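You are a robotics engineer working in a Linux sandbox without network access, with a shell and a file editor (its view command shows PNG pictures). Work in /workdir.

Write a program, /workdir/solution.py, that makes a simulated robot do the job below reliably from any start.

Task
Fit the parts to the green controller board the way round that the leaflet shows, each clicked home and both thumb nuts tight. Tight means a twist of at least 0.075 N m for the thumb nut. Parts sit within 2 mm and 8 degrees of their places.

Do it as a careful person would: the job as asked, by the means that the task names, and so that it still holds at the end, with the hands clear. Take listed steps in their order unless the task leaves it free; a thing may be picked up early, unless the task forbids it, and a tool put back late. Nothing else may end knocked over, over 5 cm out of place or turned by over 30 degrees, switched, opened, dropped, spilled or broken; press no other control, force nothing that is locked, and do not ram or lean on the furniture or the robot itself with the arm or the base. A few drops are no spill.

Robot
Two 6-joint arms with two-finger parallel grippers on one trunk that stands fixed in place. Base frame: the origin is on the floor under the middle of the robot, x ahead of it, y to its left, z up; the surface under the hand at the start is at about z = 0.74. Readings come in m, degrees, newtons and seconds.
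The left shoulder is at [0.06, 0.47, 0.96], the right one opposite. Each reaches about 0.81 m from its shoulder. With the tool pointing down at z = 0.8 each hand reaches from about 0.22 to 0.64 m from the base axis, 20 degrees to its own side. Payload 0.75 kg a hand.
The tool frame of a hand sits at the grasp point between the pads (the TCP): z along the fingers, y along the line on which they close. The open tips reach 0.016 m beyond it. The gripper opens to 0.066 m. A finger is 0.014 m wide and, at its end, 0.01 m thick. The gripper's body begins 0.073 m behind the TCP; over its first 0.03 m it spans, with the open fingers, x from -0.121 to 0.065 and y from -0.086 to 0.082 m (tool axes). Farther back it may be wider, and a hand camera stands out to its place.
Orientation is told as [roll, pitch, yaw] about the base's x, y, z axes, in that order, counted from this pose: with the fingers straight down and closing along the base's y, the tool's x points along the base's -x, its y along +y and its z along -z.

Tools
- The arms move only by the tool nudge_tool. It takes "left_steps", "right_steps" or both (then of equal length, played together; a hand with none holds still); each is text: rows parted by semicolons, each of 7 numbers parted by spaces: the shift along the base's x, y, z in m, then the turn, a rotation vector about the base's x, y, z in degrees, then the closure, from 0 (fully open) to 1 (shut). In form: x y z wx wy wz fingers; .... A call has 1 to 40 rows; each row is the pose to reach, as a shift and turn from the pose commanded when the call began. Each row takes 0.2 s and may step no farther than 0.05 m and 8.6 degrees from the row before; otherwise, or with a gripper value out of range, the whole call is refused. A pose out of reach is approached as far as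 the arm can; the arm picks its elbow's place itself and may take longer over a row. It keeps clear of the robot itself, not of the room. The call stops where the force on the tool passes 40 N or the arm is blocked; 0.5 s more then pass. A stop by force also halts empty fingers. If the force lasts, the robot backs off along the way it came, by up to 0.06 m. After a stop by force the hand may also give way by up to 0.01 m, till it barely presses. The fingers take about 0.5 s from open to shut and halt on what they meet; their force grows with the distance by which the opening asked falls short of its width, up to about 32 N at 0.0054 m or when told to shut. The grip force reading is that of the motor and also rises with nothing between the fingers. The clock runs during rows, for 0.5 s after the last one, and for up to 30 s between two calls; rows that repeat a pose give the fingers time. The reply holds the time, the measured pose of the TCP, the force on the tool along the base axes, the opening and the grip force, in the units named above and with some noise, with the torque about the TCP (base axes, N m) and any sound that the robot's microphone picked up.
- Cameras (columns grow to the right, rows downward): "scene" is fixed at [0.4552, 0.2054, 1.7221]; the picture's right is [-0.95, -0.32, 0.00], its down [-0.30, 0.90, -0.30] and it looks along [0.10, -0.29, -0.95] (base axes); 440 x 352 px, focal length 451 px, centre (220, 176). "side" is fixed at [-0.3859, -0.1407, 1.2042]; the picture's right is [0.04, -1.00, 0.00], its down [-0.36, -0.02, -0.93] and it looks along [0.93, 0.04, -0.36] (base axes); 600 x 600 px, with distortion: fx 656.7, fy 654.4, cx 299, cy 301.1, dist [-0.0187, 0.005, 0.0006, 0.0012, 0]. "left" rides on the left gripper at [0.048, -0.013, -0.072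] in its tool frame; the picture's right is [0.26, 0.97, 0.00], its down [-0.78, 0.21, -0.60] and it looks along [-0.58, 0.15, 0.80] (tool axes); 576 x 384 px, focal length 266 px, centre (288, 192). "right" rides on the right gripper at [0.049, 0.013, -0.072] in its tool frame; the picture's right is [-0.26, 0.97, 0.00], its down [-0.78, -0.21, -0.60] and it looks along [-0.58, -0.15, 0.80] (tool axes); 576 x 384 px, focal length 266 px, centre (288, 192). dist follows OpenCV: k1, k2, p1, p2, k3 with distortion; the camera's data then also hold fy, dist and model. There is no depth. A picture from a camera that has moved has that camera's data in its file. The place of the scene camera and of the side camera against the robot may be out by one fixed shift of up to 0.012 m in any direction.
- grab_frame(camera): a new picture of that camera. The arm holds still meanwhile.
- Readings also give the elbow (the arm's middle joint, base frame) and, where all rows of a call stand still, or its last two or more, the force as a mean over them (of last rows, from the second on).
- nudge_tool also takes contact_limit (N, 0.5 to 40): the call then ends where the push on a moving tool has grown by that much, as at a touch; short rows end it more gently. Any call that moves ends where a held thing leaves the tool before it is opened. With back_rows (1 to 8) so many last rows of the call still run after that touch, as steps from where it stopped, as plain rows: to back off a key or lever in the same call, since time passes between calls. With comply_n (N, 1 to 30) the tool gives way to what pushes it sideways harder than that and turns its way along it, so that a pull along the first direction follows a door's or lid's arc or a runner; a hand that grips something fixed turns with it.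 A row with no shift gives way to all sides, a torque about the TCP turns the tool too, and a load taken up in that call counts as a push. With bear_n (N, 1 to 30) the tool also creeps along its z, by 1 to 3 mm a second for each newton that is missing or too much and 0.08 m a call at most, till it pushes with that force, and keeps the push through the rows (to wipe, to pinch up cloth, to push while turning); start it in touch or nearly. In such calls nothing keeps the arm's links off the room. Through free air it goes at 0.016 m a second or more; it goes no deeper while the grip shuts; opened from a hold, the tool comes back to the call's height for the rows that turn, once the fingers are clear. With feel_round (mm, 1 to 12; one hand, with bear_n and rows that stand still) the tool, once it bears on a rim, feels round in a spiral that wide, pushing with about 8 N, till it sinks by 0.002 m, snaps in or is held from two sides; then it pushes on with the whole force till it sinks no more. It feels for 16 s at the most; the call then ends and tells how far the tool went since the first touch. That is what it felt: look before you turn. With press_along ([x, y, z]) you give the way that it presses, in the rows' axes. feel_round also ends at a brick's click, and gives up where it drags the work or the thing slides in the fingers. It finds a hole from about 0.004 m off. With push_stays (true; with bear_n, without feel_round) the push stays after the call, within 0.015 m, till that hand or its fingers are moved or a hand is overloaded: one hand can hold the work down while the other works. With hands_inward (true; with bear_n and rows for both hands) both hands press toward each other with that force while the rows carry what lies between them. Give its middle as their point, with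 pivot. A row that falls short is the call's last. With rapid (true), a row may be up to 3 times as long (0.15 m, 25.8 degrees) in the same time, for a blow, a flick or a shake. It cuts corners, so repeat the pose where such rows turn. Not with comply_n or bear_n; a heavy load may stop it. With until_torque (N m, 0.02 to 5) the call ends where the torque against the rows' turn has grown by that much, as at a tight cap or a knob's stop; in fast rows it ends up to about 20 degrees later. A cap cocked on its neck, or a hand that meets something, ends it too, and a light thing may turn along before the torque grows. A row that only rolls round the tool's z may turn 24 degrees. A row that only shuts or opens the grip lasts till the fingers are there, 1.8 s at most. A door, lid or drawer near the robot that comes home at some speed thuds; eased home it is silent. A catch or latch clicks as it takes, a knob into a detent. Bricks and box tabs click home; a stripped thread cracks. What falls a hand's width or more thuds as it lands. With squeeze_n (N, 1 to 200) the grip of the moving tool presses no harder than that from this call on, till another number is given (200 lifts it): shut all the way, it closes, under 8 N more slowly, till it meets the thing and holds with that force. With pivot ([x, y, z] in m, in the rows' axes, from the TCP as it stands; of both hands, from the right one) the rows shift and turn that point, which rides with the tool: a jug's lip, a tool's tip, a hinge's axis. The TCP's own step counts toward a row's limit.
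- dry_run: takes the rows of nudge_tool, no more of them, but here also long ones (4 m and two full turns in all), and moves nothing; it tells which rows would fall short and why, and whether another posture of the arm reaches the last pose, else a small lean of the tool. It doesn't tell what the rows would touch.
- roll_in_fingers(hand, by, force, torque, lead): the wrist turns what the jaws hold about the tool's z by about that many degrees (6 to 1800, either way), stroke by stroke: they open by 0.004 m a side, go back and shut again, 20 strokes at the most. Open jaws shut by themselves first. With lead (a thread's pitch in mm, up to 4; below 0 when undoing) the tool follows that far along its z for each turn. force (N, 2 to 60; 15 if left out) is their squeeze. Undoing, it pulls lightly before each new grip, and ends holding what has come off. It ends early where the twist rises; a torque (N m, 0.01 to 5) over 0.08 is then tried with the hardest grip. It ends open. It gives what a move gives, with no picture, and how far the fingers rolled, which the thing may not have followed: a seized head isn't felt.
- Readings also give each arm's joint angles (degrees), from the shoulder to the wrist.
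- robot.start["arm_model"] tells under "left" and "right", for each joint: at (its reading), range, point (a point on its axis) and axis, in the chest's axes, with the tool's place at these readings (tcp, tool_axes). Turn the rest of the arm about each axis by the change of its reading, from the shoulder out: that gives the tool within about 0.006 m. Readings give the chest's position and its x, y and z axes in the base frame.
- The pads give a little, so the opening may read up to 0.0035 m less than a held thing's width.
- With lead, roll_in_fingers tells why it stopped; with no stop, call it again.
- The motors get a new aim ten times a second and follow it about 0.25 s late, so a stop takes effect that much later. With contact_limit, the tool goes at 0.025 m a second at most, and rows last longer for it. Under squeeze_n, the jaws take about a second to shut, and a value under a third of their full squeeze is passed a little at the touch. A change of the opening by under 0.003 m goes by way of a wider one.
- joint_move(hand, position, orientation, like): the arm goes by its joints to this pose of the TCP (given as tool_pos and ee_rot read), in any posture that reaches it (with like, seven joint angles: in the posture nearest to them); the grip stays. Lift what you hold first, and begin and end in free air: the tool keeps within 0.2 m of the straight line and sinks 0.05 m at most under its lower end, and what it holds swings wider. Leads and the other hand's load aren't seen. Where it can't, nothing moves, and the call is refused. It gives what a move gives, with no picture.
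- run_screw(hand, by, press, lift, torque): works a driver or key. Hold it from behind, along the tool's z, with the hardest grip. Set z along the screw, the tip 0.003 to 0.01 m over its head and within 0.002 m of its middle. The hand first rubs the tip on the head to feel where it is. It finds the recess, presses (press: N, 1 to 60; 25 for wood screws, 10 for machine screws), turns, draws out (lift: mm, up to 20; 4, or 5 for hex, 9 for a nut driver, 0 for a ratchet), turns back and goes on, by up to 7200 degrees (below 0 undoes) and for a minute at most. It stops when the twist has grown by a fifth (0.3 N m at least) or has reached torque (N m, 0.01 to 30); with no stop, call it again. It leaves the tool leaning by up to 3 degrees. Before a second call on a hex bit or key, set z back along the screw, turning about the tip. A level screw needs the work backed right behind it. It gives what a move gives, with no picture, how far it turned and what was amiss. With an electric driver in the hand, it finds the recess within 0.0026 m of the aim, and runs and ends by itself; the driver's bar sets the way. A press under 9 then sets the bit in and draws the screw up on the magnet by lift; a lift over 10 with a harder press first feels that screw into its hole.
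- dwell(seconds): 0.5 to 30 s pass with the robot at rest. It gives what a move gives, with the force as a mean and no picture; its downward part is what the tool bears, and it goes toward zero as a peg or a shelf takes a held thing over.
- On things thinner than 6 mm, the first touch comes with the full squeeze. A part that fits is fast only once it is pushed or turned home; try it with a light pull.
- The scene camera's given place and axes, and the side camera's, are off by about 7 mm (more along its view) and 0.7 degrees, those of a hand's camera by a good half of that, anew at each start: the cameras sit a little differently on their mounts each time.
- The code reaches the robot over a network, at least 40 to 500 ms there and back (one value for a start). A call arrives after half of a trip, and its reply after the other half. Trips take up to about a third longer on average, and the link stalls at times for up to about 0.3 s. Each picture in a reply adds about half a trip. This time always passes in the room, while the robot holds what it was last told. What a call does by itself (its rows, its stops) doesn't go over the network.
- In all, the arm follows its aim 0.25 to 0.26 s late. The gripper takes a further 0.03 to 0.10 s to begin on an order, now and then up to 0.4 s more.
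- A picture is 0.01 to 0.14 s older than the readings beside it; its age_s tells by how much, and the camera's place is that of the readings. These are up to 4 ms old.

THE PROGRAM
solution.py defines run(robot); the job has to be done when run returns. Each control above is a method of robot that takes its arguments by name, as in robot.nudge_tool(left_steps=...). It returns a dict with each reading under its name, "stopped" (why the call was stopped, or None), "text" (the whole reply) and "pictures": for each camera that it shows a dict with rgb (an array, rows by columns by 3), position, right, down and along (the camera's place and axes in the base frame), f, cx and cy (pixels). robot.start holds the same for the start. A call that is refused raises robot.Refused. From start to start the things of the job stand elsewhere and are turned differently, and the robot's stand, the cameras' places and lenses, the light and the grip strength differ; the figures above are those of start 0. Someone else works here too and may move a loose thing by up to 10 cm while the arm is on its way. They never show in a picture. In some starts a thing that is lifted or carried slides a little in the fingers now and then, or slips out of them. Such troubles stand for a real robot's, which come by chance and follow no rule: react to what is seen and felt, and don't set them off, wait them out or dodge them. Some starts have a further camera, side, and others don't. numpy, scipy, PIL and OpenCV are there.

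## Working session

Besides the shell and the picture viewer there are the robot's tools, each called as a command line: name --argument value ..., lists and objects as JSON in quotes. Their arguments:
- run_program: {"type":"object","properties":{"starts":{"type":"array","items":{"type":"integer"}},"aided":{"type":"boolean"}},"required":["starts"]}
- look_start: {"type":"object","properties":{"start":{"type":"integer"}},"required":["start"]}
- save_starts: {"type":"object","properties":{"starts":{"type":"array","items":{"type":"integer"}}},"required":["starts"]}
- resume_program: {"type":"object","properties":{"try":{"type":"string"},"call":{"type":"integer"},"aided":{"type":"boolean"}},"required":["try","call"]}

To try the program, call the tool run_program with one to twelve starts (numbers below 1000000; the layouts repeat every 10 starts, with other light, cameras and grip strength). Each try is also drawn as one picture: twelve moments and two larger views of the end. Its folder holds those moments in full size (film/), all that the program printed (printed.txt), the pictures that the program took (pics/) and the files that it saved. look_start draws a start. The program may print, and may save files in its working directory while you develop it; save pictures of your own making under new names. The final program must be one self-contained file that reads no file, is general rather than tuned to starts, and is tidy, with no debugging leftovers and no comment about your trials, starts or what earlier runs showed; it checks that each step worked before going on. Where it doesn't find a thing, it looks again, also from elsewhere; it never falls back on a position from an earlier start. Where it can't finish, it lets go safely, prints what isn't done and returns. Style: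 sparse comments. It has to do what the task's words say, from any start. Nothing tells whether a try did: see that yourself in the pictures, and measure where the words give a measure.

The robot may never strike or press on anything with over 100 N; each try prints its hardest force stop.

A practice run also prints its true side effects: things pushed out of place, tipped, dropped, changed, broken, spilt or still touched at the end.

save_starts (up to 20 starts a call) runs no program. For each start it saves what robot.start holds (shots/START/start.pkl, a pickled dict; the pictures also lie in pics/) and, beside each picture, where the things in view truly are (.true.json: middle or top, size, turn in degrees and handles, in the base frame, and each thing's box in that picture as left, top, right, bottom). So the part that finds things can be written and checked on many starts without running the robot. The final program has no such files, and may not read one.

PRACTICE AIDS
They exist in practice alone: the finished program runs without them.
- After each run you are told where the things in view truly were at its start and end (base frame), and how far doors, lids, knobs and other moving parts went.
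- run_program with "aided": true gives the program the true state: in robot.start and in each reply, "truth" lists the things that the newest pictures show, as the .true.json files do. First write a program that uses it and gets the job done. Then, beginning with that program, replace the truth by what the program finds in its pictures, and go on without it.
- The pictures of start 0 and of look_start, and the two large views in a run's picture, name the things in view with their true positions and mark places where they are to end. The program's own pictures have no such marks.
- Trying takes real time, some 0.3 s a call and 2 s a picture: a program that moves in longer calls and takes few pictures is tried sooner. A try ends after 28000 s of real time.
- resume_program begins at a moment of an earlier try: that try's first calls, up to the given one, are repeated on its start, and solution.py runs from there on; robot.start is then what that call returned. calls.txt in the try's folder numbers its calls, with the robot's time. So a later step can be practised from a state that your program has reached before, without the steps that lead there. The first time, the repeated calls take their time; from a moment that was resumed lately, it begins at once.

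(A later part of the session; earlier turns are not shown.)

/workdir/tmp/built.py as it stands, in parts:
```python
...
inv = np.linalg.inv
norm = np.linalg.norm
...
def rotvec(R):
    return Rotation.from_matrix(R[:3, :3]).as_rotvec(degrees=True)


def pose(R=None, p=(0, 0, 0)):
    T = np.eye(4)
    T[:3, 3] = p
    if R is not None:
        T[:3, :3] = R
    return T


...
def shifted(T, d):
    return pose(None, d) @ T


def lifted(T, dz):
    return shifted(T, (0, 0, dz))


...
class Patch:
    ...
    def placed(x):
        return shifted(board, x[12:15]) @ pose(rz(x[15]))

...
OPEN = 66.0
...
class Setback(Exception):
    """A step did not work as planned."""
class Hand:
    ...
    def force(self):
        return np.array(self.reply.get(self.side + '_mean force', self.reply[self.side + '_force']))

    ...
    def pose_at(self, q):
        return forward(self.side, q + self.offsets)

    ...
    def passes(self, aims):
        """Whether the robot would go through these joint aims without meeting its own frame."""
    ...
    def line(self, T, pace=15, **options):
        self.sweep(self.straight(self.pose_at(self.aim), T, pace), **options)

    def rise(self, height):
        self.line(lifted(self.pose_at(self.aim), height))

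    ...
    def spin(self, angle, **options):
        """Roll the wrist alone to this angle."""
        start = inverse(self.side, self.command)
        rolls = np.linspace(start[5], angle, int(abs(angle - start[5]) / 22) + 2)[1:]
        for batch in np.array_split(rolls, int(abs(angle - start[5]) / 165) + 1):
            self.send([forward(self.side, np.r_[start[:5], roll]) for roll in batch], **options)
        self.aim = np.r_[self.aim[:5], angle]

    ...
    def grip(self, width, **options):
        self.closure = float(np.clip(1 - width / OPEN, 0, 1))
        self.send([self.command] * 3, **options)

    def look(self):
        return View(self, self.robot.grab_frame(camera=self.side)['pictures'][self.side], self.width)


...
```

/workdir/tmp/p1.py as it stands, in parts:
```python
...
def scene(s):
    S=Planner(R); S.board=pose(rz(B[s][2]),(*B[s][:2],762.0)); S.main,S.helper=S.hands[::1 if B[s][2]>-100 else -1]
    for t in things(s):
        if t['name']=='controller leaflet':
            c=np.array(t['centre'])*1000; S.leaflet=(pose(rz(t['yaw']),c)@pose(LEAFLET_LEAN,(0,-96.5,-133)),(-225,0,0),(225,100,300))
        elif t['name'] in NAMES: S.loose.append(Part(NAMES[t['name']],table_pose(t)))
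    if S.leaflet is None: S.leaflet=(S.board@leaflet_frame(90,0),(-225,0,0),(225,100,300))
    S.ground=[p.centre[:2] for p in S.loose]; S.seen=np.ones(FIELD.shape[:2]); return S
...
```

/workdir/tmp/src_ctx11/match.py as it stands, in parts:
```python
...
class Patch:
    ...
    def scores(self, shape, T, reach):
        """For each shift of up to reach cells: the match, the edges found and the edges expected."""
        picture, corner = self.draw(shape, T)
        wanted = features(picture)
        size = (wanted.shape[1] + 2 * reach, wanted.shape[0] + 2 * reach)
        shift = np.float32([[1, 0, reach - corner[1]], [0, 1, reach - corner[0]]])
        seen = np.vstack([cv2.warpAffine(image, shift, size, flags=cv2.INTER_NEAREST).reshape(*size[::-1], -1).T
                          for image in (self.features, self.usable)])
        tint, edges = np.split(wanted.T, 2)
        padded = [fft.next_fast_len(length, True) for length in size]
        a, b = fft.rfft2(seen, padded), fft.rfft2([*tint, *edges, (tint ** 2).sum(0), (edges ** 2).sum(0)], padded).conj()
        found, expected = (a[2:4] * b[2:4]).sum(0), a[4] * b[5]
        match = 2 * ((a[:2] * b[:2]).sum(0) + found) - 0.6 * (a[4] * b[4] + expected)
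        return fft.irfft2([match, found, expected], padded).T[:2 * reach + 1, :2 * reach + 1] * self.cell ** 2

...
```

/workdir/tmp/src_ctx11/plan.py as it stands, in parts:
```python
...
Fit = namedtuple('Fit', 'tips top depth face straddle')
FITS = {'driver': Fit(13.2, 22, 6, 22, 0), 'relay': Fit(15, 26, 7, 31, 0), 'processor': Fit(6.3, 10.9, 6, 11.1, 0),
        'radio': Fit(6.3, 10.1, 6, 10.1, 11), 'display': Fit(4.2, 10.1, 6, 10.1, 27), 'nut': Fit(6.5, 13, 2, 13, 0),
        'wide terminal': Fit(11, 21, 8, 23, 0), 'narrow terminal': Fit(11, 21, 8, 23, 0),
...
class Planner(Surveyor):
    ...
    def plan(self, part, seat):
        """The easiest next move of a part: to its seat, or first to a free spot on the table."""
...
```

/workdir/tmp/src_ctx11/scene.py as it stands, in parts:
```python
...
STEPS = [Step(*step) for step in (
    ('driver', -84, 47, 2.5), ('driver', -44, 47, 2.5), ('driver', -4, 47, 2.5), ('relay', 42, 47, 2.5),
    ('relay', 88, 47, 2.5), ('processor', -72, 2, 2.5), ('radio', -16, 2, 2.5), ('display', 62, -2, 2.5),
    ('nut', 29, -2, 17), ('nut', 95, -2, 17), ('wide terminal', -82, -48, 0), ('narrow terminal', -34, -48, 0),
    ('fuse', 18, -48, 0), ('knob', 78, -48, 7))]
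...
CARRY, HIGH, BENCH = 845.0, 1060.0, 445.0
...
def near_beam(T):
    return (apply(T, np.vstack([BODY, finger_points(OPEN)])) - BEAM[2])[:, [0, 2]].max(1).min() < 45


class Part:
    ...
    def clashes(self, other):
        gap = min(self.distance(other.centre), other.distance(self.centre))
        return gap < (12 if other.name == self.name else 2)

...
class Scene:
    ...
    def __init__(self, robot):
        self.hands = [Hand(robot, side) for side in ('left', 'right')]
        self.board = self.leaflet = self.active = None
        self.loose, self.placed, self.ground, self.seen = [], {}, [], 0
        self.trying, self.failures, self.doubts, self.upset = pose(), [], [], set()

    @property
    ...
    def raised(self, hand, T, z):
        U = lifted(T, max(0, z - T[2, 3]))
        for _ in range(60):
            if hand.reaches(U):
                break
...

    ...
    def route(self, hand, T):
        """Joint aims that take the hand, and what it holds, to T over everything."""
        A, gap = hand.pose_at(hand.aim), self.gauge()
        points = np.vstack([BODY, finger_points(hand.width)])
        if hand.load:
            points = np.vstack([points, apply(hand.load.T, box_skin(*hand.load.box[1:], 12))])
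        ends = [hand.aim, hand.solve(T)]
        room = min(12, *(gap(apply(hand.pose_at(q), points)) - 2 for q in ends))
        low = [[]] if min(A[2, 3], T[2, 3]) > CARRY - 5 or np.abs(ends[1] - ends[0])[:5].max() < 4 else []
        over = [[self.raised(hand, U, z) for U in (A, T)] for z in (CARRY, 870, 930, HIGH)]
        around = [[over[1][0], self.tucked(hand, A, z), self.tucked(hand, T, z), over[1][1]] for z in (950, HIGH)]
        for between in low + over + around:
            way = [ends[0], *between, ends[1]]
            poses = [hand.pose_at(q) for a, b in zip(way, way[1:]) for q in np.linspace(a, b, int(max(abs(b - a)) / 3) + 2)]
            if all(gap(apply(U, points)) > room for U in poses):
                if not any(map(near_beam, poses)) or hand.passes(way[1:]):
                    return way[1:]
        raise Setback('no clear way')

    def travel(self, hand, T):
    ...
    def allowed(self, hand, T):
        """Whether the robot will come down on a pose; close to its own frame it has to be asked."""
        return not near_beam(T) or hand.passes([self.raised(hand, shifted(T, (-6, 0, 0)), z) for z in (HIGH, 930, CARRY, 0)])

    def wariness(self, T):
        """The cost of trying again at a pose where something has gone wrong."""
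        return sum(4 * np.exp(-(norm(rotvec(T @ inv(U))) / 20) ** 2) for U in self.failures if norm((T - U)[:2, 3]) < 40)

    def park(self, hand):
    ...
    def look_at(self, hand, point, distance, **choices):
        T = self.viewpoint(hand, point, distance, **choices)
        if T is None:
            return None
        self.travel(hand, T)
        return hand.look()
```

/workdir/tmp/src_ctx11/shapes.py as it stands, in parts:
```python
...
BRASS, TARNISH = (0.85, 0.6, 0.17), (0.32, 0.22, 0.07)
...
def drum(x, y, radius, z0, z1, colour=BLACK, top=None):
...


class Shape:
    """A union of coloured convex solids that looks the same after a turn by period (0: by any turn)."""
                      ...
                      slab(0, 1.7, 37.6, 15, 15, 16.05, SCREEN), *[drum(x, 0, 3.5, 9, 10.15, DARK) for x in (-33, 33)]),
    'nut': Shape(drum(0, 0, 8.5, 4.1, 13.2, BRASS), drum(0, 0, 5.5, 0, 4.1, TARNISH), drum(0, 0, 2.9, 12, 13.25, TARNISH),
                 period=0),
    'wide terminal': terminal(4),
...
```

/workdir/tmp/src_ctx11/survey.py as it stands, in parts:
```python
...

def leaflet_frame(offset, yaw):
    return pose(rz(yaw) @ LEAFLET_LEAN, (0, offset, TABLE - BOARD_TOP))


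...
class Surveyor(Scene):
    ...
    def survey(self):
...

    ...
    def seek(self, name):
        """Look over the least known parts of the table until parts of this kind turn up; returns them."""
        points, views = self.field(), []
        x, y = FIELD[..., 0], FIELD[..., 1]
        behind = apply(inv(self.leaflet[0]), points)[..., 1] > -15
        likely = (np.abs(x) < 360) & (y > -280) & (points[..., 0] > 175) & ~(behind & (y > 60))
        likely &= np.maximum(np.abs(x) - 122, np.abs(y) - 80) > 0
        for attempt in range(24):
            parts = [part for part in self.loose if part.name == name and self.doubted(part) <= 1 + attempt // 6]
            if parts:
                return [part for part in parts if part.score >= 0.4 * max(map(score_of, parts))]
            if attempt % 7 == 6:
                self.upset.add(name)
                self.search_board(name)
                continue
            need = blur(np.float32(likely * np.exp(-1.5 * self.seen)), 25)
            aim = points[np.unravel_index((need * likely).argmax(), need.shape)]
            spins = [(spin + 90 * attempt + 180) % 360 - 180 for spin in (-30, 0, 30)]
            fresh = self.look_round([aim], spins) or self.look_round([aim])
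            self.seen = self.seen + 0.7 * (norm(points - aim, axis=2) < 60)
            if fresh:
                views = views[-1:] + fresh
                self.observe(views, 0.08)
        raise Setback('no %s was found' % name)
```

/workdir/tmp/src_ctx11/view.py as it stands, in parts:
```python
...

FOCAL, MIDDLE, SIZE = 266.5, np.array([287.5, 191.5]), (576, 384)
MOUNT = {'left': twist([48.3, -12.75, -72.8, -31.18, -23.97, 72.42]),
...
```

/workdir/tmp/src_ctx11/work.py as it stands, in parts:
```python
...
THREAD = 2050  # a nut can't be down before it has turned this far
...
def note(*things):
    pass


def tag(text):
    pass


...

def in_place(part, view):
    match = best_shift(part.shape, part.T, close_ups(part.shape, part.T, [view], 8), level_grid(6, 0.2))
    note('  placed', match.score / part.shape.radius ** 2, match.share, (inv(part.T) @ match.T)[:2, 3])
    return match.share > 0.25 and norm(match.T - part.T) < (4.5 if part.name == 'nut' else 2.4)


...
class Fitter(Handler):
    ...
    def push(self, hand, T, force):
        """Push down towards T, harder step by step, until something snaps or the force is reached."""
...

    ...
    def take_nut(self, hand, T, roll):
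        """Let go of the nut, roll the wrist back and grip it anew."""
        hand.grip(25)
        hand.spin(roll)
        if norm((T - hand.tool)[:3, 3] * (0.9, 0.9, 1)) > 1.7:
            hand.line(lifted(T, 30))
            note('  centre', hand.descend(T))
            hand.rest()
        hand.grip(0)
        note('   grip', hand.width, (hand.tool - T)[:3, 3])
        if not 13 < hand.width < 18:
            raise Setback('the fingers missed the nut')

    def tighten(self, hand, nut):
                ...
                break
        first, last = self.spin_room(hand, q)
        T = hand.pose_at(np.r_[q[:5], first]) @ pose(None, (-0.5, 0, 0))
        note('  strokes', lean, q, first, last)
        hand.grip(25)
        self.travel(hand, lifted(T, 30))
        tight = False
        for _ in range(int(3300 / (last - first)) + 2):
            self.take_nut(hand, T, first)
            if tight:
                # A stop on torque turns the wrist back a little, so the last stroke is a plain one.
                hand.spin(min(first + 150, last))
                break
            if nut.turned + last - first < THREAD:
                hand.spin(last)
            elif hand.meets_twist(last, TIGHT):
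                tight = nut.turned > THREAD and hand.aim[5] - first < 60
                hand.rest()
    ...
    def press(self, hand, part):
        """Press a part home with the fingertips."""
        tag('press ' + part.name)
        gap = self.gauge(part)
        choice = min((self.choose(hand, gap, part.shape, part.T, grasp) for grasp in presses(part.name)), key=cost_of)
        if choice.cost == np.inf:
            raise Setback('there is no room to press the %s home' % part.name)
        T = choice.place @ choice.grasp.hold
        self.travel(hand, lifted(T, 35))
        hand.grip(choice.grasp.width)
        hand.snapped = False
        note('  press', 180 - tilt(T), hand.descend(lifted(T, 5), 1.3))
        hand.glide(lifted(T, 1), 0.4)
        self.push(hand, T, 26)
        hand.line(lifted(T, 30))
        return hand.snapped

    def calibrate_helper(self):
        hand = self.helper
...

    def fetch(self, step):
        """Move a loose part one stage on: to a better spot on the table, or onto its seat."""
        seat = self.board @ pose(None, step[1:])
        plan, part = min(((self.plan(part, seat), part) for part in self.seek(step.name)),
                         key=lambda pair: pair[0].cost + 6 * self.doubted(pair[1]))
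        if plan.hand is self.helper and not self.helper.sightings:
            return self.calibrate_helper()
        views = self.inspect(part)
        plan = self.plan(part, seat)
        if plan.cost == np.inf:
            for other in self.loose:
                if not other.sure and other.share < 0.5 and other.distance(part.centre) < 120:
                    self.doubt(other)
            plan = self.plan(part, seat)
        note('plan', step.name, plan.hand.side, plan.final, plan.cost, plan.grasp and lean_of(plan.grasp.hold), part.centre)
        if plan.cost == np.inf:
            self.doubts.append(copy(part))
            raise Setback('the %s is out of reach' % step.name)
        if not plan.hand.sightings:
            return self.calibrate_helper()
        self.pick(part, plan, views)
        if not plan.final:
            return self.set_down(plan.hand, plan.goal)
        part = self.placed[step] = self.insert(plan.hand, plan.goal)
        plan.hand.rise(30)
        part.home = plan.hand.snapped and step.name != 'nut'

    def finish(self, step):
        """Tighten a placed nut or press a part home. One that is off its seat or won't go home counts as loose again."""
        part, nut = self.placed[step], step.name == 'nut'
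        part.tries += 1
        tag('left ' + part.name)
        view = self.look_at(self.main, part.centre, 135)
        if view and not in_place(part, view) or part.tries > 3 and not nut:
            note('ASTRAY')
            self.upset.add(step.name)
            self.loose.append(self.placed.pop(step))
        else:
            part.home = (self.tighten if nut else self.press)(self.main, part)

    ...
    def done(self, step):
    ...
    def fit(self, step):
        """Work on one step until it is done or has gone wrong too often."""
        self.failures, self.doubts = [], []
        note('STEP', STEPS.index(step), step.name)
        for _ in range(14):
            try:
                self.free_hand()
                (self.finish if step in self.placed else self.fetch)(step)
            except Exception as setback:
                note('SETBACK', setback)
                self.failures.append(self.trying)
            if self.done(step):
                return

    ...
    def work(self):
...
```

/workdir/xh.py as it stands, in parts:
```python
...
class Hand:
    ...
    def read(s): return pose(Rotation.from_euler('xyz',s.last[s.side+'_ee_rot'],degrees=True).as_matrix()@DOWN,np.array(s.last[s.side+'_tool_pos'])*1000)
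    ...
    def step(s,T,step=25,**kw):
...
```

```bash
cd /workdir; python - <<'EOF'
import re
def sub(path,a,b):
    s=open(path).read(); assert s.count(a)==1,(path,a,s.count(a)); open(path,'w').write(s.replace(a,b))
W='src/work.py'
sub('src/plan.py',"'nut': Fit(6.5, 13, 2, 13, 0)","'nut': Fit(6.5, 13, 4.5, 13, 0)")
sub('src/scene.py',"""        self.travel(hand, T)
        return hand.look()""","""        self.travel(hand, T)
        if hand.closure:
            hand.grip(OPEN)
        return hand.look()""")
sub(W,"def in_place(part, view):","def in_place(part, view, share):")
sub(W,"return match.share > 0.25 and norm(match.T - part.T)","return match.share > share and norm(match.T - part.T)")
sub(W,"""        hand.grip(25)
        hand.spin(roll)
        if norm(""","""        hand.grip(25)
        if (T - hand.tool)[2, 3] > 1.7:
            hand.rise(30)  # or the tips would catch on the display's glass
        hand.spin(roll)
        if norm(""")
sub(W,"            self.take_nut(hand, T, first)\n","            self.take_nut(hand, lifted(T, 3 / nut.tries * max(0, 1 - nut.turned / THREAD)), first)\n")
sub(W,'''        """Press a part home with the fingertips."""''','''        """Press a part home with the fingertips: it has to snap, or to stand a second press at its full depth."""''')
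sub(W,"""        self.push(hand, T, 26)
        hand.line(lifted(T, 30))
        return hand.snapped
""","""        self.push(hand, T, 26)
        firm = hand.force[2] > 20 and -3 < (hand.tool - T)[2, 3] < 0.8
        hand.line(lifted(T, 30))
        return hand.snapped or firm and part.tries > 1
""")
sub(W,"""    def fetch(self, step):
        \"\"\"Move a loose part one stage on: to a better spot on the table, or onto its seat.\"\"\"
        seat = self.board @ pose(None, step[1:])
""","""    def stayed(self, step, seat):
        \"\"\"Whether a part that got away stands on its seat after all, and so counts as placed.\"\"\"
        part = Part(step.name, seat)
        tag('stayed ' + part.name)
        if not any(other.tries and part.clashes(other) for other in self.loose):
            view = self.look_at(self.main, part.centre, 135)
            if view and in_place(part, view, 0.53):
                note('STAYED')
                self.loose = [other for other in self.loose if not part.clashes(other)]
                self.placed[step] = part
        return step in self.placed

    def fetch(self, step):
        \"\"\"Move a loose part one stage on: to a better spot on the table, or onto its seat.\"\"\"
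        seat = self.board @ pose(None, step[1:])
        if step.name in self.upset and self.stayed(step, seat):
            return
""")
sub(W,"if view and not in_place(part, view) or","if view and not in_place(part, view, 0.25) or")
sub(W,"""            except Exception as setback:
                note('SETBACK', setback)
""","""            except Missing as setback:
                note('SETBACK', setback)
                return
            except Exception as setback:
                note('SETBACK', setback)
""")
sub('src/survey.py',"raise Setback('no %s was found' % name)","raise Missing('no %s was found' % name)")
sub('src/survey.py',"def leaflet_frame(offset, yaw):",'''class Missing(Setback):
    """A long search has not turned a part up."""


def leaflet_frame(offset, yaw):''')
sub('src/view.py',"FOCAL, MIDDLE, SIZE = 266.5, np.array([287.5, 191.5]), (576, 384)","FOCAL, MIDDLE = 266.5, np.array([287.5, 191.5])")
EOF
grep -h -A7 "  press " runs/03[234]_*/notes.txt | grep "True\|False" | awk '{print}' | grep -B1 -A0 True | tail -40; python build.py tmp/built.py
```

```text
387     0 [0.7 -0.8 2.2] 7.50 False
388     5 [1.0 -0.7 -0.4] 9.40 True
393 plan display right True 0.95 -6.00 [314.4 -153.4 748.0]
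--
398     5 [0.6 -0.7 0.2] 20 False
399     5 [1.5 -0.7 -2.5] 18 True
--
457     5 [-0.3 -0.3 3.0] 11 False
458     5 [0.3 -0.2 -0.3] 13 True
--
356     0 [0.8 -0.1 0.0] 3.50 False
357     5 [0.3 0.0 -2.1] 10 True
362 plan radio right True 0.64 -6.00 [450.9 -98.0 751.5]
408     0 [-0.9 -0.0 1.7] 7.30 True
413 plan display right True 1.08 -6.00 [445.4 -98.0 748.0]
835     0 [0.1 0.6 2.8] 9.30 False
836     5 [-0.7 0.5 1.7] 11 True
873 plan knob right True 0.77 -0.00 [372.2 -335.0 748.5]
--
321     5 [-0.1 0.0 0.9] 11 False
322     5 [-0.1 -0.3 -0.7] 12 True
327 plan radio left True 0.68 -6.00 [390.6 325.9 751.5]
--
448     5 [-1.1 0.3 0.8] 9.40 False
449     5 [-0.5 0.1 0.0] 11 True
--
1509     0 [0.1 -0.0 1.4] 5.80 False
1510     5 [-0.2 0.6 0.2] 7.30 True
--
1606     0 [0.1 -0.1 0.8] 5.60 False
1607     5 [-0.7 0.3 -0.3] 13 True
1612 plan fuse right True 0.77 -12 [498.8 -290.5 751.0]
--
398     5 [0.3 0.1 -0.1] 16 False
399     5 [0.5 0.0 -2.5] 16 True
474     0 [-1.1 -0.3 2.5] 5.90 False
475     5 [-0.5 -0.1 -0.1] 8.90 True
--
454     5 [-0.5 0.4 0.9] 7.60 False
455     5 [0.1 0.4 -1.4] 10 True
long 215 122
long 367 122
long 1010 124
long 1050 125
long 1054 121
long 1924 121
2001 lines
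```

```bash
cd /workdir; python - <<'EOF'
def sub(path,a,b):
    s=open(path).read(); assert s.count(a)==1,(path,a,s.count(a)); open(path,'w').write(s.replace(a,b))
sub('src/shapes.py',"""    'nut': Shape(drum(0, 0, 8.5, 4.1, 13.2, BRASS), drum(0, 0, 5.5, 0, 4.1, TARNISH), drum(0, 0, 2.9, 12, 13.25, TARNISH),
                 period=0),""","""    'nut': Shape(drum(0, 0, 8.5, 4.1, 13.2, BRASS), drum(0, 0, 5.5, 0, 4.1, TARNISH),
                 drum(0, 0, 2.9, 12, 13.25, TARNISH), period=0),""")
sub('src/match.py',"""        a, b = fft.rfft2(seen, padded), fft.rfft2([*tint, *edges, (tint ** 2).sum(0), (edges ** 2).sum(0)], padded).conj()
""","""        a = fft.rfft2(seen, padded)
        b = fft.rfft2([*tint, *edges, (tint ** 2).sum(0), (edges ** 2).sum(0)], padded).conj()
""")
sub('src/scene.py',"""            poses = [hand.pose_at(q) for a, b in zip(way, way[1:]) for q in np.linspace(a, b, int(max(abs(b - a)) / 3) + 2)]
""","""            poses = [hand.pose_at(q) for a, b in zip(way, way[1:])
                     for q in np.linspace(a, b, int(max(abs(b - a)) / 3) + 2)]
""")
sub('src/scene.py',"""        return not near_beam(T) or hand.passes([self.raised(hand, shifted(T, (-6, 0, 0)), z) for z in (HIGH, 930, CARRY, 0)])
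""","""        nearer = shifted(T, (-6, 0, 0))
        return not near_beam(T) or hand.passes([self.raised(hand, nearer, z) for z in (HIGH, 930, CARRY, 0)])
""")
sub('src/scene.py',"""        return sum(4 * np.exp(-(norm(rotvec(T @ inv(U))) / 20) ** 2) for U in self.failures if norm((T - U)[:2, 3]) < 40)
""","""        near = [U for U in self.failures if norm((T - U)[:2, 3]) < 40]
        return sum(4 * np.exp(-(norm(rotvec(T @ inv(U))) / 20) ** 2) for U in near)
""")
sub('src/work.py','''"""Tighten a placed nut or press a part home. One that is off its seat or won't go home counts as loose again."""''','''"""Tighten a placed nut or press a part home. One that is off its seat or won't go home is loose again."""''')
EOF
python build.py tmp/built.py; sed -n '/^TIGHT/,$p' tmp/built.py
```

```text
2005 lines
TIGHT = 0.09  # N m
THREAD = 2050  # a nut can't be down before it has turned this far
ALL_ROUND = [dict(spins=spins, slant=42) for spins in ((-150, -120, -90), (-30, 0, 30), (90, 120, 150))]
ASIDE = [(0, 0), (-1.7, 0), (1.7, 0), (0, -1.2), (0, 1.2)]


def found(match, shape, share):
    return match.share > share and match.score > 0.04 * shape.radius ** 2


def in_place(part, view, share):
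    match = best_shift(part.shape, part.T, close_ups(part.shape, part.T, [view], 8), level_grid(6, 0.2))
    return match.share > share and norm(match.T - part.T) < (4.5 if part.name == 'nut' else 2.4)


def triangulated(shape, T, views):
    """The pose that suits all the views, the last of them most; they also tell the error in its height."""
    T = refine(shape, T, close_ups(shape, T, views), level_grid(3, 0.1), steps=(3,)).T
    rows, wanted = [(0, 0, 1)], [0]
    for view, doubt in zip(views[::-1], (0.22, 0.35, 0.45)):
        sight = view.camera[:3, 3] - apply(T, shape.centre)
        seen = best_shift(shape, T, close_ups(shape, T, [view]), level_grid(4, 0.1)).T
        rows += list(np.c_[np.eye(2), -sight[:2] / sight[2]] / doubt)
        wanted += list((seen - T)[:2, 3] / doubt)
    return shifted(T, np.linalg.lstsq(np.array(rows), wanted, rcond=None)[0].clip(-3, 3))


def squared(held, grasp, shape):
    """A part's pose in the tool's frame once the pads have centred it and turned it parallel."""
    ideal = inv(grasp.hold)
    centre = apply(ideal, shape.centre)
    pitched = turned(ideal, centre, rotvec(held @ grasp.hold) * (0, 1, 0))
    return shifted(pitched, (apply(held, shape.centre) - centre) * (1, 0, 1))


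def load_shift(hand, view):
    """How far the held part is from its assumed place, in the one direction that the camera can tell, or None."""
    load = hand.load
    way = np.cross((0, 1, 0), load.centre - hand.mount[:3, 3])
    way /= norm(way)
    patch = Patch(view, hand.mount, load.centre, load.shape.radius + 7, load.shape.radius / 45)
    match = best_shift(load.shape, load.T, [patch], level_grid(5, 0.1) @ (way, (0, 0.3, 0), (0, 0, 0)))
    shift = (match.T - load.T)[:3, 3] @ way
    return shift * way if match.share > 0.22 and abs(shift) < 4.8 else None


class Handler(Planner):
    """Picks parts up and puts them down."""

    def inspect(self, part):
        """Look at a loose part and its neighbours from close by; from all round if it may have fallen over."""
        hands = [hand for hand in self.hands if hand.sightings]
        hands.sort(key=lambda hand: max(norm(part.centre - SHOULDER[hand.side]), 650) + 30 * (hand is self.helper))
        if self.doubted(part):
            self.upset.add(part.name)
        upset = part.name in self.upset
        views = [self.look_at(hands[0], part.centre, 135, **way) for way in (ALL_ROUND if upset else [{}])]
        views = [view.without([BEAM, self.leaflet]) for view in views if view]
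        if not views:
            return []
        T = search_fallen(part.shape, part.T, views, TABLE).T if upset else part.T
        if tilt(T) < 15 and T[2, 3] < TABLE + 8:
            match = search(part.shape, pose(None, (*T[:2, 3], TABLE)), views, 10)[0]
        else:
            match = refine(part.shape, T, close_ups(part.shape, T, views), level_grid(2, 0.1))
        seen = found(match, part.shape, 0.35 if tilt(match.T) < 1 else 0.42)
        if seen:
            # From so close, an unsure part has to stand comparison with all the other kinds again.
            part.T, part.score = match.T, np.inf if part.sure or upset else 0
        else:
            self.doubt(part)
        self.observe(views[-1:], 0.3)
        if not (seen and any(other.name == part.name and part.clashes(other) for other in self.loose)):
            raise Setback('the %s is not where it was' % part.name)
        part.score, part.share, part.sure = match.score, match.share, True
        self.enter(part)
        return views

    def opening(self, part, T, least):
        """A width at which the fingers pass between a part and its neighbours."""
        gap = self.gauge(part, table=False)

        def room(width):
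            points = np.vstack([apply(lifted(T, height), finger_points(width)) for height in (0, 8)])
            return min(gap(points), (width - least) / 2, 6.5) - width / 1000

        return max(np.arange(min(least + 5, OPEN - 1), OPEN, 2), key=room)

    def sight(self, hand, part, views):
        """Check on a part that the hand is about to grip, and add the picture to the views of it."""
        view = hand.look().without([BEAM, self.leaflet])
        match = refine(part.shape, part.T, close_ups(part.shape, part.T, [view], 8), level_grid(6, 0.2))
        change = untwist(inv(part.T) @ match.T)
        if not found(match, part.shape, 0.28) or norm(change[:2]) > 5.5 or abs(change[5]) > 9:
            self.doubt(part)
            raise Setback('the %s is not where it was' % part.name)
        part.T = match.T
        views.append(view)
        return triangulated(part.shape, part.T, views)

    def pick(self, part, plan, views):
        hand, grasp = plan.hand, plan.grasp
        hold = inv(part.T) @ plan.start @ grasp.hold
        views = [view for view in views if view.hand is hand]
        width = self.opening(part, part.T @ hold, grasp.width)
        hand.grip(width)
        self.travel(hand, lifted(part.T @ hold, 35))
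        T = self.sight(hand, part, views)
        error = hand.descend(T @ hold, 1.4)
        if norm(error) > (3 if plan.final else 5):
            raise Setback('the fingers did not get round the %s' % part.name)
        T = self.sight(hand, part, views)
        hand.grip(0)
        hand.load = Part(part.name, squared(inv(hand.tool) @ T @ hold @ inv(grasp.hold), grasp, part.shape))
        shift = load_shift(hand, hand.look())
        seen = shift is not None and norm(shift) < 3
        if not (seen and -2.8 < hand.width - grasp.width < 0.1 if plan.final else hand.width > 6):
            part.T, hand.load = part.T @ hold @ inv(grasp.hold), None
            hand.grip(width)
            raise Setback('the grip on the %s failed' % part.name)
        self.loose.remove(part)
        if seen:
            hand.load.T = shifted(hand.load.T, shift)
        else:
            self.upset.add(part.name)
        self.lift(hand)

    def bring(self, hand, place, most=np.inf):
        """Carry the held part to well above a place and see how far it has slid; returns the view from there."""
        self.travel(hand, hand.pose_at(self.raised(hand, place @ inv(hand.load.T), CARRY)))
        view = hand.look()
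        shift, down = load_shift(hand, view), -hand.tool[2, :3] * (1, 0, 1)
        if (np.inf if shift is None else norm(shift)) > most:
            raise Setback('the %s is out of place in the fingers' % hand.load.name)
        if shift is None:
            return view
        if norm(shift) > 0.6 and shift @ down > 0.12 * norm(shift):
            slide = down * min(shift @ shift / (shift @ down), 6)
            shift = slide + shift * (1 - slide @ shift / (shift @ shift))
        hand.load.T = shifted(hand.load.T, shift)
        return view

    def release(self, hand, T, spare):
        part = Part(hand.load.name, T)
        hand.rest()
        hand.load = None
        hand.grip(hand.width + spare)
        return part

    def set_down(self, hand, place):
        self.bring(hand, place)
        hand.descend(lifted(place @ inv(hand.load.T), 1), 3)
        hand.glide(lifted(place @ inv(hand.load.T), -1.5))
        part = self.release(hand, place, 14)
        self.loose.append(part)
        if part.fallen:
            self.lose(part)
        hand.rise(30)

    def put_back(self, hand):
        """Leave the held part on a free spot of the table."""
        part = Part(hand.load.name, hand.tool @ hand.load.T)
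        held = Choice(0, Grasp(inv(hand.load.T), hand.width + 3, 0), part.T)
        plan = self.staging(part, hand, [held], [Choice(grasp.cost, grasp, None) for grasp in grasps(part.name)])
        if plan.cost == np.inf:
            raise Setback('there is no room to put the %s down' % part.name)
        self.set_down(hand, plan.goal)


class Fitter(Handler):
    """Fits parts to the board."""

    def seat_seen(self, view, seat):
        """A seat's pose as the board's print shows it from here."""
        marks = register(view, self.board, 2)
        local = seat if marks is None else view.camera @ inv(marks[0]) @ inv(self.board) @ seat
        return local if norm((local - seat)[:3, 3]) < 3 else seat

    def push(self, hand, T, force):
        """Push down towards T, harder step by step, until something snaps or the force is reached."""
        for more in (0, 5, 5, 5, 5, 5, 5):
            if hand.snapped or hand.force[2] > force:
                break
            hand.glide(T, push=more)

    def insert(self, hand, seat):
        """Bring the held part into its socket or onto its stud; after a miss, aim a little aside."""
        name, fit = hand.load.name, FITS[hand.load.name]
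        for aside in ASIDE:
            place = self.seat_seen(self.bring(hand, seat, 1.2 if any(aside) else 5), seat)
            T = place @ inv(hand.load.T)
            aim, hand.snapped = shifted(T, rz(heading(T[:3, 1]) - 90)[:, :2] @ aside), False
            hand.descend(lifted(aim, fit.depth + 1.5))
            hand.glide(lifted(aim, fit.depth - 3), 0.4)
            self.push(hand, aim, 9 if name == 'nut' else 18)
            if self.on_thread(hand) if name == 'nut' else hand.snapped or (hand.tool - T)[2, 3] < 3.7:
                return self.release(hand, place, 8)
            hand.rest()
            hand.line(lifted(aim, 30))
        self.upset.add(name)
        raise Setback('the %s did not go in' % name)

    def on_thread(self, hand):
        """Give the nut a first turn and try it with a light pull."""
        start = hand.tool[2, 3]
        hand.spin(min(hand.aim[5] + 100, self.spin_room(hand, hand.aim)[1]))
        hand.rest()
        for _ in range(6):
            hand.rise(3)
            if hand.tool[2, 3] - start > 2.5:
                return False
            if hand.force[2] < -13:
                return True
        return False

    def spin_room(self, hand, q):
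        """The widest range of the wrist's roll in which the gripper keeps clear of everything."""
        gap, rolls = self.gauge(), np.arange(-150, 151, 10)
        runs = ndimage.label([self.room(gap, hand.pose_at(np.r_[q[:5], roll]), BODY) > 8 for roll in rolls])[0]
        if runs.astype(bool).sum() < 4:
            raise Setback('there is no room to turn the nut')
        return rolls[runs == np.bincount(runs)[1:].argmax() + 1][[0, -1]]

    def take_nut(self, hand, T, roll):
        """Let go of the nut, roll the wrist back and grip it anew."""
        hand.grip(25)
        if (T - hand.tool)[2, 3] > 1.7:
            hand.rise(30)  # or the tips would catch on the display's glass
        hand.spin(roll)
        if norm((T - hand.tool)[:3, 3] * (0.9, 0.9, 1)) > 1.7:
            hand.line(lifted(T, 30))
            hand.descend(T)
            hand.rest()
        hand.grip(0)
        if not 13 < hand.width < 18:
            raise Setback('the fingers missed the nut')

    def tighten(self, hand, nut):
        """Run the nut down stroke by stroke, until it stands up to more than the twist asked for."""
        for lean in np.arange(0, 7, 1.5):
            T = tool_pose(apply(nut.T, (0, 0, 6 + lean / 6)), heading(hand.outward(nut.centre)), lean)
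            q = hand.solve(T @ pose(None, (0, 0, -13.6)))
            if q[2] > 42:
                break
        first, last = self.spin_room(hand, q)
        T = hand.pose_at(np.r_[q[:5], first]) @ pose(None, (-0.5, 0, 0))
        hand.grip(25)
        self.travel(hand, lifted(T, 30))
        tight = False
        for _ in range(int(3300 / (last - first)) + 2):
            self.take_nut(hand, lifted(T, 3 / nut.tries * max(0, 1 - nut.turned / THREAD)), first)
            if tight:
                # A stop on torque turns the wrist back a little, so the last stroke is a plain one.
                hand.spin(min(first + 150, last))
                break
            if nut.turned + last - first < THREAD:
                hand.spin(last)
            elif hand.meets_twist(last, TIGHT):
                tight = nut.turned > THREAD and hand.aim[5] - first < 60
                hand.rest()
            nut.turned += hand.aim[5] - first
        hand.grip(25)
        hand.rise(30)
        return tight

    def press(self, hand, part):
        """Press a part home with the fingertips: it has to snap, or to stand a second press at its full depth."""
        gap = self.gauge(part)
        choice = min((self.choose(hand, gap, part.shape, part.T, grasp) for grasp in presses(part.name)), key=cost_of)
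        if choice.cost == np.inf:
            raise Setback('there is no room to press the %s home' % part.name)
        T = choice.place @ choice.grasp.hold
        self.travel(hand, lifted(T, 35))
        hand.grip(choice.grasp.width)
        hand.snapped = False
        hand.descend(lifted(T, 5), 1.3)
        hand.glide(lifted(T, 1), 0.4)
        self.push(hand, T, 26)
        firm = hand.force[2] > 20 and -3 < (hand.tool - T)[2, 3] < 0.8
        hand.line(lifted(T, 30))
        return hand.snapped or firm and part.tries > 1

    def calibrate_helper(self):
        hand = self.helper
        x = 40 * np.sign(apply(inv(self.board), SHOULDER[hand.side])[0])
        board = None
        for spins in ((120, 150), (-30, 0, 30), (-120, -150), (-90, 90)):
            view = self.look_at(hand, apply(self.board, (x, -10, 0)), 200, spins=spins)
            if view is None:
                continue
            if board is None:
                seen = spot_board(view)[1]
                seen = seen if seen[:3, 0] @ self.board[:3, 0] > 0 else seen @ pose(rz(180))
            marks = register(view, seen if board is None else board, 12 if board is None else 8)
            if marks:
                hand.sightings.append((view.joints, marks[1]))
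                board = calibrate(hand, seen if board is None else board, True)
        if board is None:
            raise Setback('the second hand could not see the board')
        self.join_frames(board)

    def join_frames(self, board):
        """Find both waists' errors from where each arm sees the board."""
        def apart(turns):
            A, B = (turned(T, SHOULDER[hand.side], (0, 0, turn))
                    for T, hand, turn in zip((self.board, board), (self.main, self.helper), turns))
            return np.r_[untwist(inv(A) @ B)[[0, 1, 5]] / (2, 2, 0.3), turns / 2]

        turns = least_squares(apart, np.zeros(2)).x
        self.main.offsets[0] += turns[0]
        self.helper.offsets[0] += turns[1]
        change = turned(pose(), SHOULDER[self.main.side], (0, 0, turns[0]))
        self.board, self.leaflet = change @ self.board, (change @ self.leaflet[0], *self.leaflet[1:])
        self.ground = [apply(change, (*point, 0))[:2] for point in self.ground]
        for part in self.loose + self.fitted:
            part.T = change @ part.T

    def stayed(self, step, seat):
        """Whether a part that got away stands on its seat after all, and so counts as placed."""
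        part = Part(step.name, seat)
        if not any(other.tries and part.clashes(other) for other in self.loose):
            view = self.look_at(self.main, part.centre, 135)
            if view and in_place(part, view, 0.53):
                self.loose = [other for other in self.loose if not part.clashes(other)]
                self.placed[step] = part
        return step in self.placed

    def fetch(self, step):
        """Move a loose part one stage on: to a better spot on the table, or onto its seat."""
        seat = self.board @ pose(None, step[1:])
        if step.name in self.upset and self.stayed(step, seat):
            return
        plan, part = min(((self.plan(part, seat), part) for part in self.seek(step.name)),
                         key=lambda pair: pair[0].cost + 6 * self.doubted(pair[1]))
        if plan.hand is self.helper and not self.helper.sightings:
            return self.calibrate_helper()
        views = self.inspect(part)
        plan = self.plan(part, seat)
        if plan.cost == np.inf:
            for other in self.loose:
                if not other.sure and other.share < 0.5 and other.distance(part.centre) < 120:
                    self.doubt(other)
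            plan = self.plan(part, seat)
        if plan.cost == np.inf:
            self.doubts.append(copy(part))
            raise Setback('the %s is out of reach' % step.name)
        if not plan.hand.sightings:
            return self.calibrate_helper()
        self.pick(part, plan, views)
        if not plan.final:
            return self.set_down(plan.hand, plan.goal)
        part = self.placed[step] = self.insert(plan.hand, plan.goal)
        plan.hand.rise(30)
        part.home = plan.hand.snapped and step.name != 'nut'

    def finish(self, step):
        """Tighten a placed nut or press a part home. One that is off its seat or won't go home is loose again."""
        part, nut = self.placed[step], step.name == 'nut'
        part.tries += 1
        view = self.look_at(self.main, part.centre, 135)
        if view and not in_place(part, view, 0.25) or part.tries > 3 and not nut:
            self.upset.add(step.name)
            self.loose.append(self.placed.pop(step))
        else:
            part.home = (self.tighten if nut else self.press)(self.main, part)

    def free_hand(self):
        """Get the working hand up and empty, whatever it was doing."""
        hand = self.active
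        if hand is None:
            return
        if hand.load:
            hand.grip(0)
        elif hand.closure == 1 and hand.width > 6:
            hand.grip(hand.width + 9)
        self.lift(hand)
        if hand.load and hand.width > 6:
            self.put_back(hand)
        elif hand.load:
            part, hand.load = Part(hand.load.name, hand.tool @ hand.load.T), None
            self.lose(part)
            self.upset.add(part.name)
            hand.grip(OPEN)
            self.search_board(part.name)

    def done(self, step):
        return step in self.placed and self.placed[step].home

    def fit(self, step):
        """Work on one step until it is done or has gone wrong too often."""
        self.failures, self.doubts = [], []
        for _ in range(14):
            try:
                self.free_hand()
                (self.finish if step in self.placed else self.fetch)(step)
            except Missing:
                return
            except Exception:
                self.failures.append(self.trying)
            if self.done(step):
                return

    def withdraw(self):
        for _ in range(4):
            try:
                self.free_hand()
                if self.active:
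                    self.park(self.active)
                return
            except Setback:
                self.failures.append(self.trying)
        print('The hand could not be cleared.')

    def work(self):
        self.wake()
        self.find_board()
        self.survey()
        display = next(step for step in STEPS if step.name == 'display')
        for step in STEPS * 3:
            if not self.done(step) and (step.name != 'nut' or self.done(display)):
                self.fit(step)


def run(robot):
    fitter = Fitter(robot)
    try:
        fitter.work()
    except Setback as setback:
        print('Stopped: %s.' % setback)
    finally:
        fitter.withdraw()
    missing = ['%s at (%d, %d)' % step[:3] for step in STEPS if not fitter.done(step)]
    print('Not done: %s.' % ', '.join(missing) if missing else 'All parts are home and both nuts are tight.')
```

```bash
cd /workdir; python - <<'EOF'
def sub(path,a,b):
    s=open(path).read(); assert s.count(a)==1,(path,a,s.count(a)); open(path,'w').write(s.replace(a,b))
W='src/work.py'
sub(W,"""            except Missing as setback:
                note('SETBACK', setback)
                return
            except Exception as setback:
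                note('SETBACK', setback)
                self.failures.append(self.trying)
            if self.done(step):
                return
""","""            except Exception as setback:
                note('SETBACK', setback)
                self.reasons[step] = setback
                self.failures.append(self.trying)
                if isinstance(setback, Missing):
                    return
            if self.done(step):
                return
""")
sub(W,"""    missing = ['%s at (%d, %d)' % step[:3] for step in STEPS if not fitter.done(step)]
    print('Not done: %s.' % ', '.join(missing) if missing else 'All parts are home and both nuts are tight.')
""","""    left = [step for step in STEPS if not fitter.done(step)]
    for step in left:
        print('Not done: the %s at (%d, %d); %s.' % (*step[:3], fitter.reasons.get(step, 'it is not fast')))
    if not left:
        print('All parts are home and both nuts are tight.')
""")
sub('src/scene.py',"""        self.trying, self.failures, self.doubts, self.upset = pose(), [], [], set()
""","""        self.trying, self.failures, self.reasons, self.doubts, self.upset = pose(), [], {}, [], set()
""")
sub('src/geometry.py',"import re\nfrom collections",'"""Fits the parts to the controller board in the leaflet\'s order, with the hand cameras as guide."""\nimport re\nfrom collections')
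EOF
python build.py solution.py && python -c "import ast;ast.parse(open('solution.py').read())" && cp solution.py tmp/solution_built1.py; grep -n "#" solution.py
```

```text
2010 lines
16:# Lengths are in millimetres and angles in degrees; poses are 4x4 matrices.
125:# Colours are relative to the table's.
478:# The board's frame: origin in the middle of its top, x to the right and y to the back, as on the leaflet.
699:STIFFNESS = np.array([3, 6, 6, 1, 3, 0.5])  # N m a degree
896:# The leaflet's order, with each part's seat in the board's frame.
907:OVERHANG = 198.0  # a part nearer than this may stand under the edge of the robot's beam
1095:# Inward turns and leans of a hand that looks for the board.
1368:# For each kind of part: the heights between which it is gripped, how far it goes in,
1369:# and the height and opening at which the fingertips can press it home.
1409:        tips = 4.2 if by_ends else fit.tips  # at a card's ends no socket is in the fingers' way
1411:            tips += 0.4 + max(0, -lean) / 18  # the tips have to pass over the card
1414:            hold = shifted(hold, 1.3 * hold[:3, 0])  # nearer to the axis about which the wrist rolls
1573:TIGHT = 0.09  # N m
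1574:THREAD = 2050  # a nut can't be down before it has turned this far
1640:            # From so close, an unsure part has to stand comparison with all the other kinds again.
1800:            hand.rise(30)  # or the tips would catch on the display's glass
1825:                # A stop on torque turns the wrist back a little, so the last stroke is a plain one.
```

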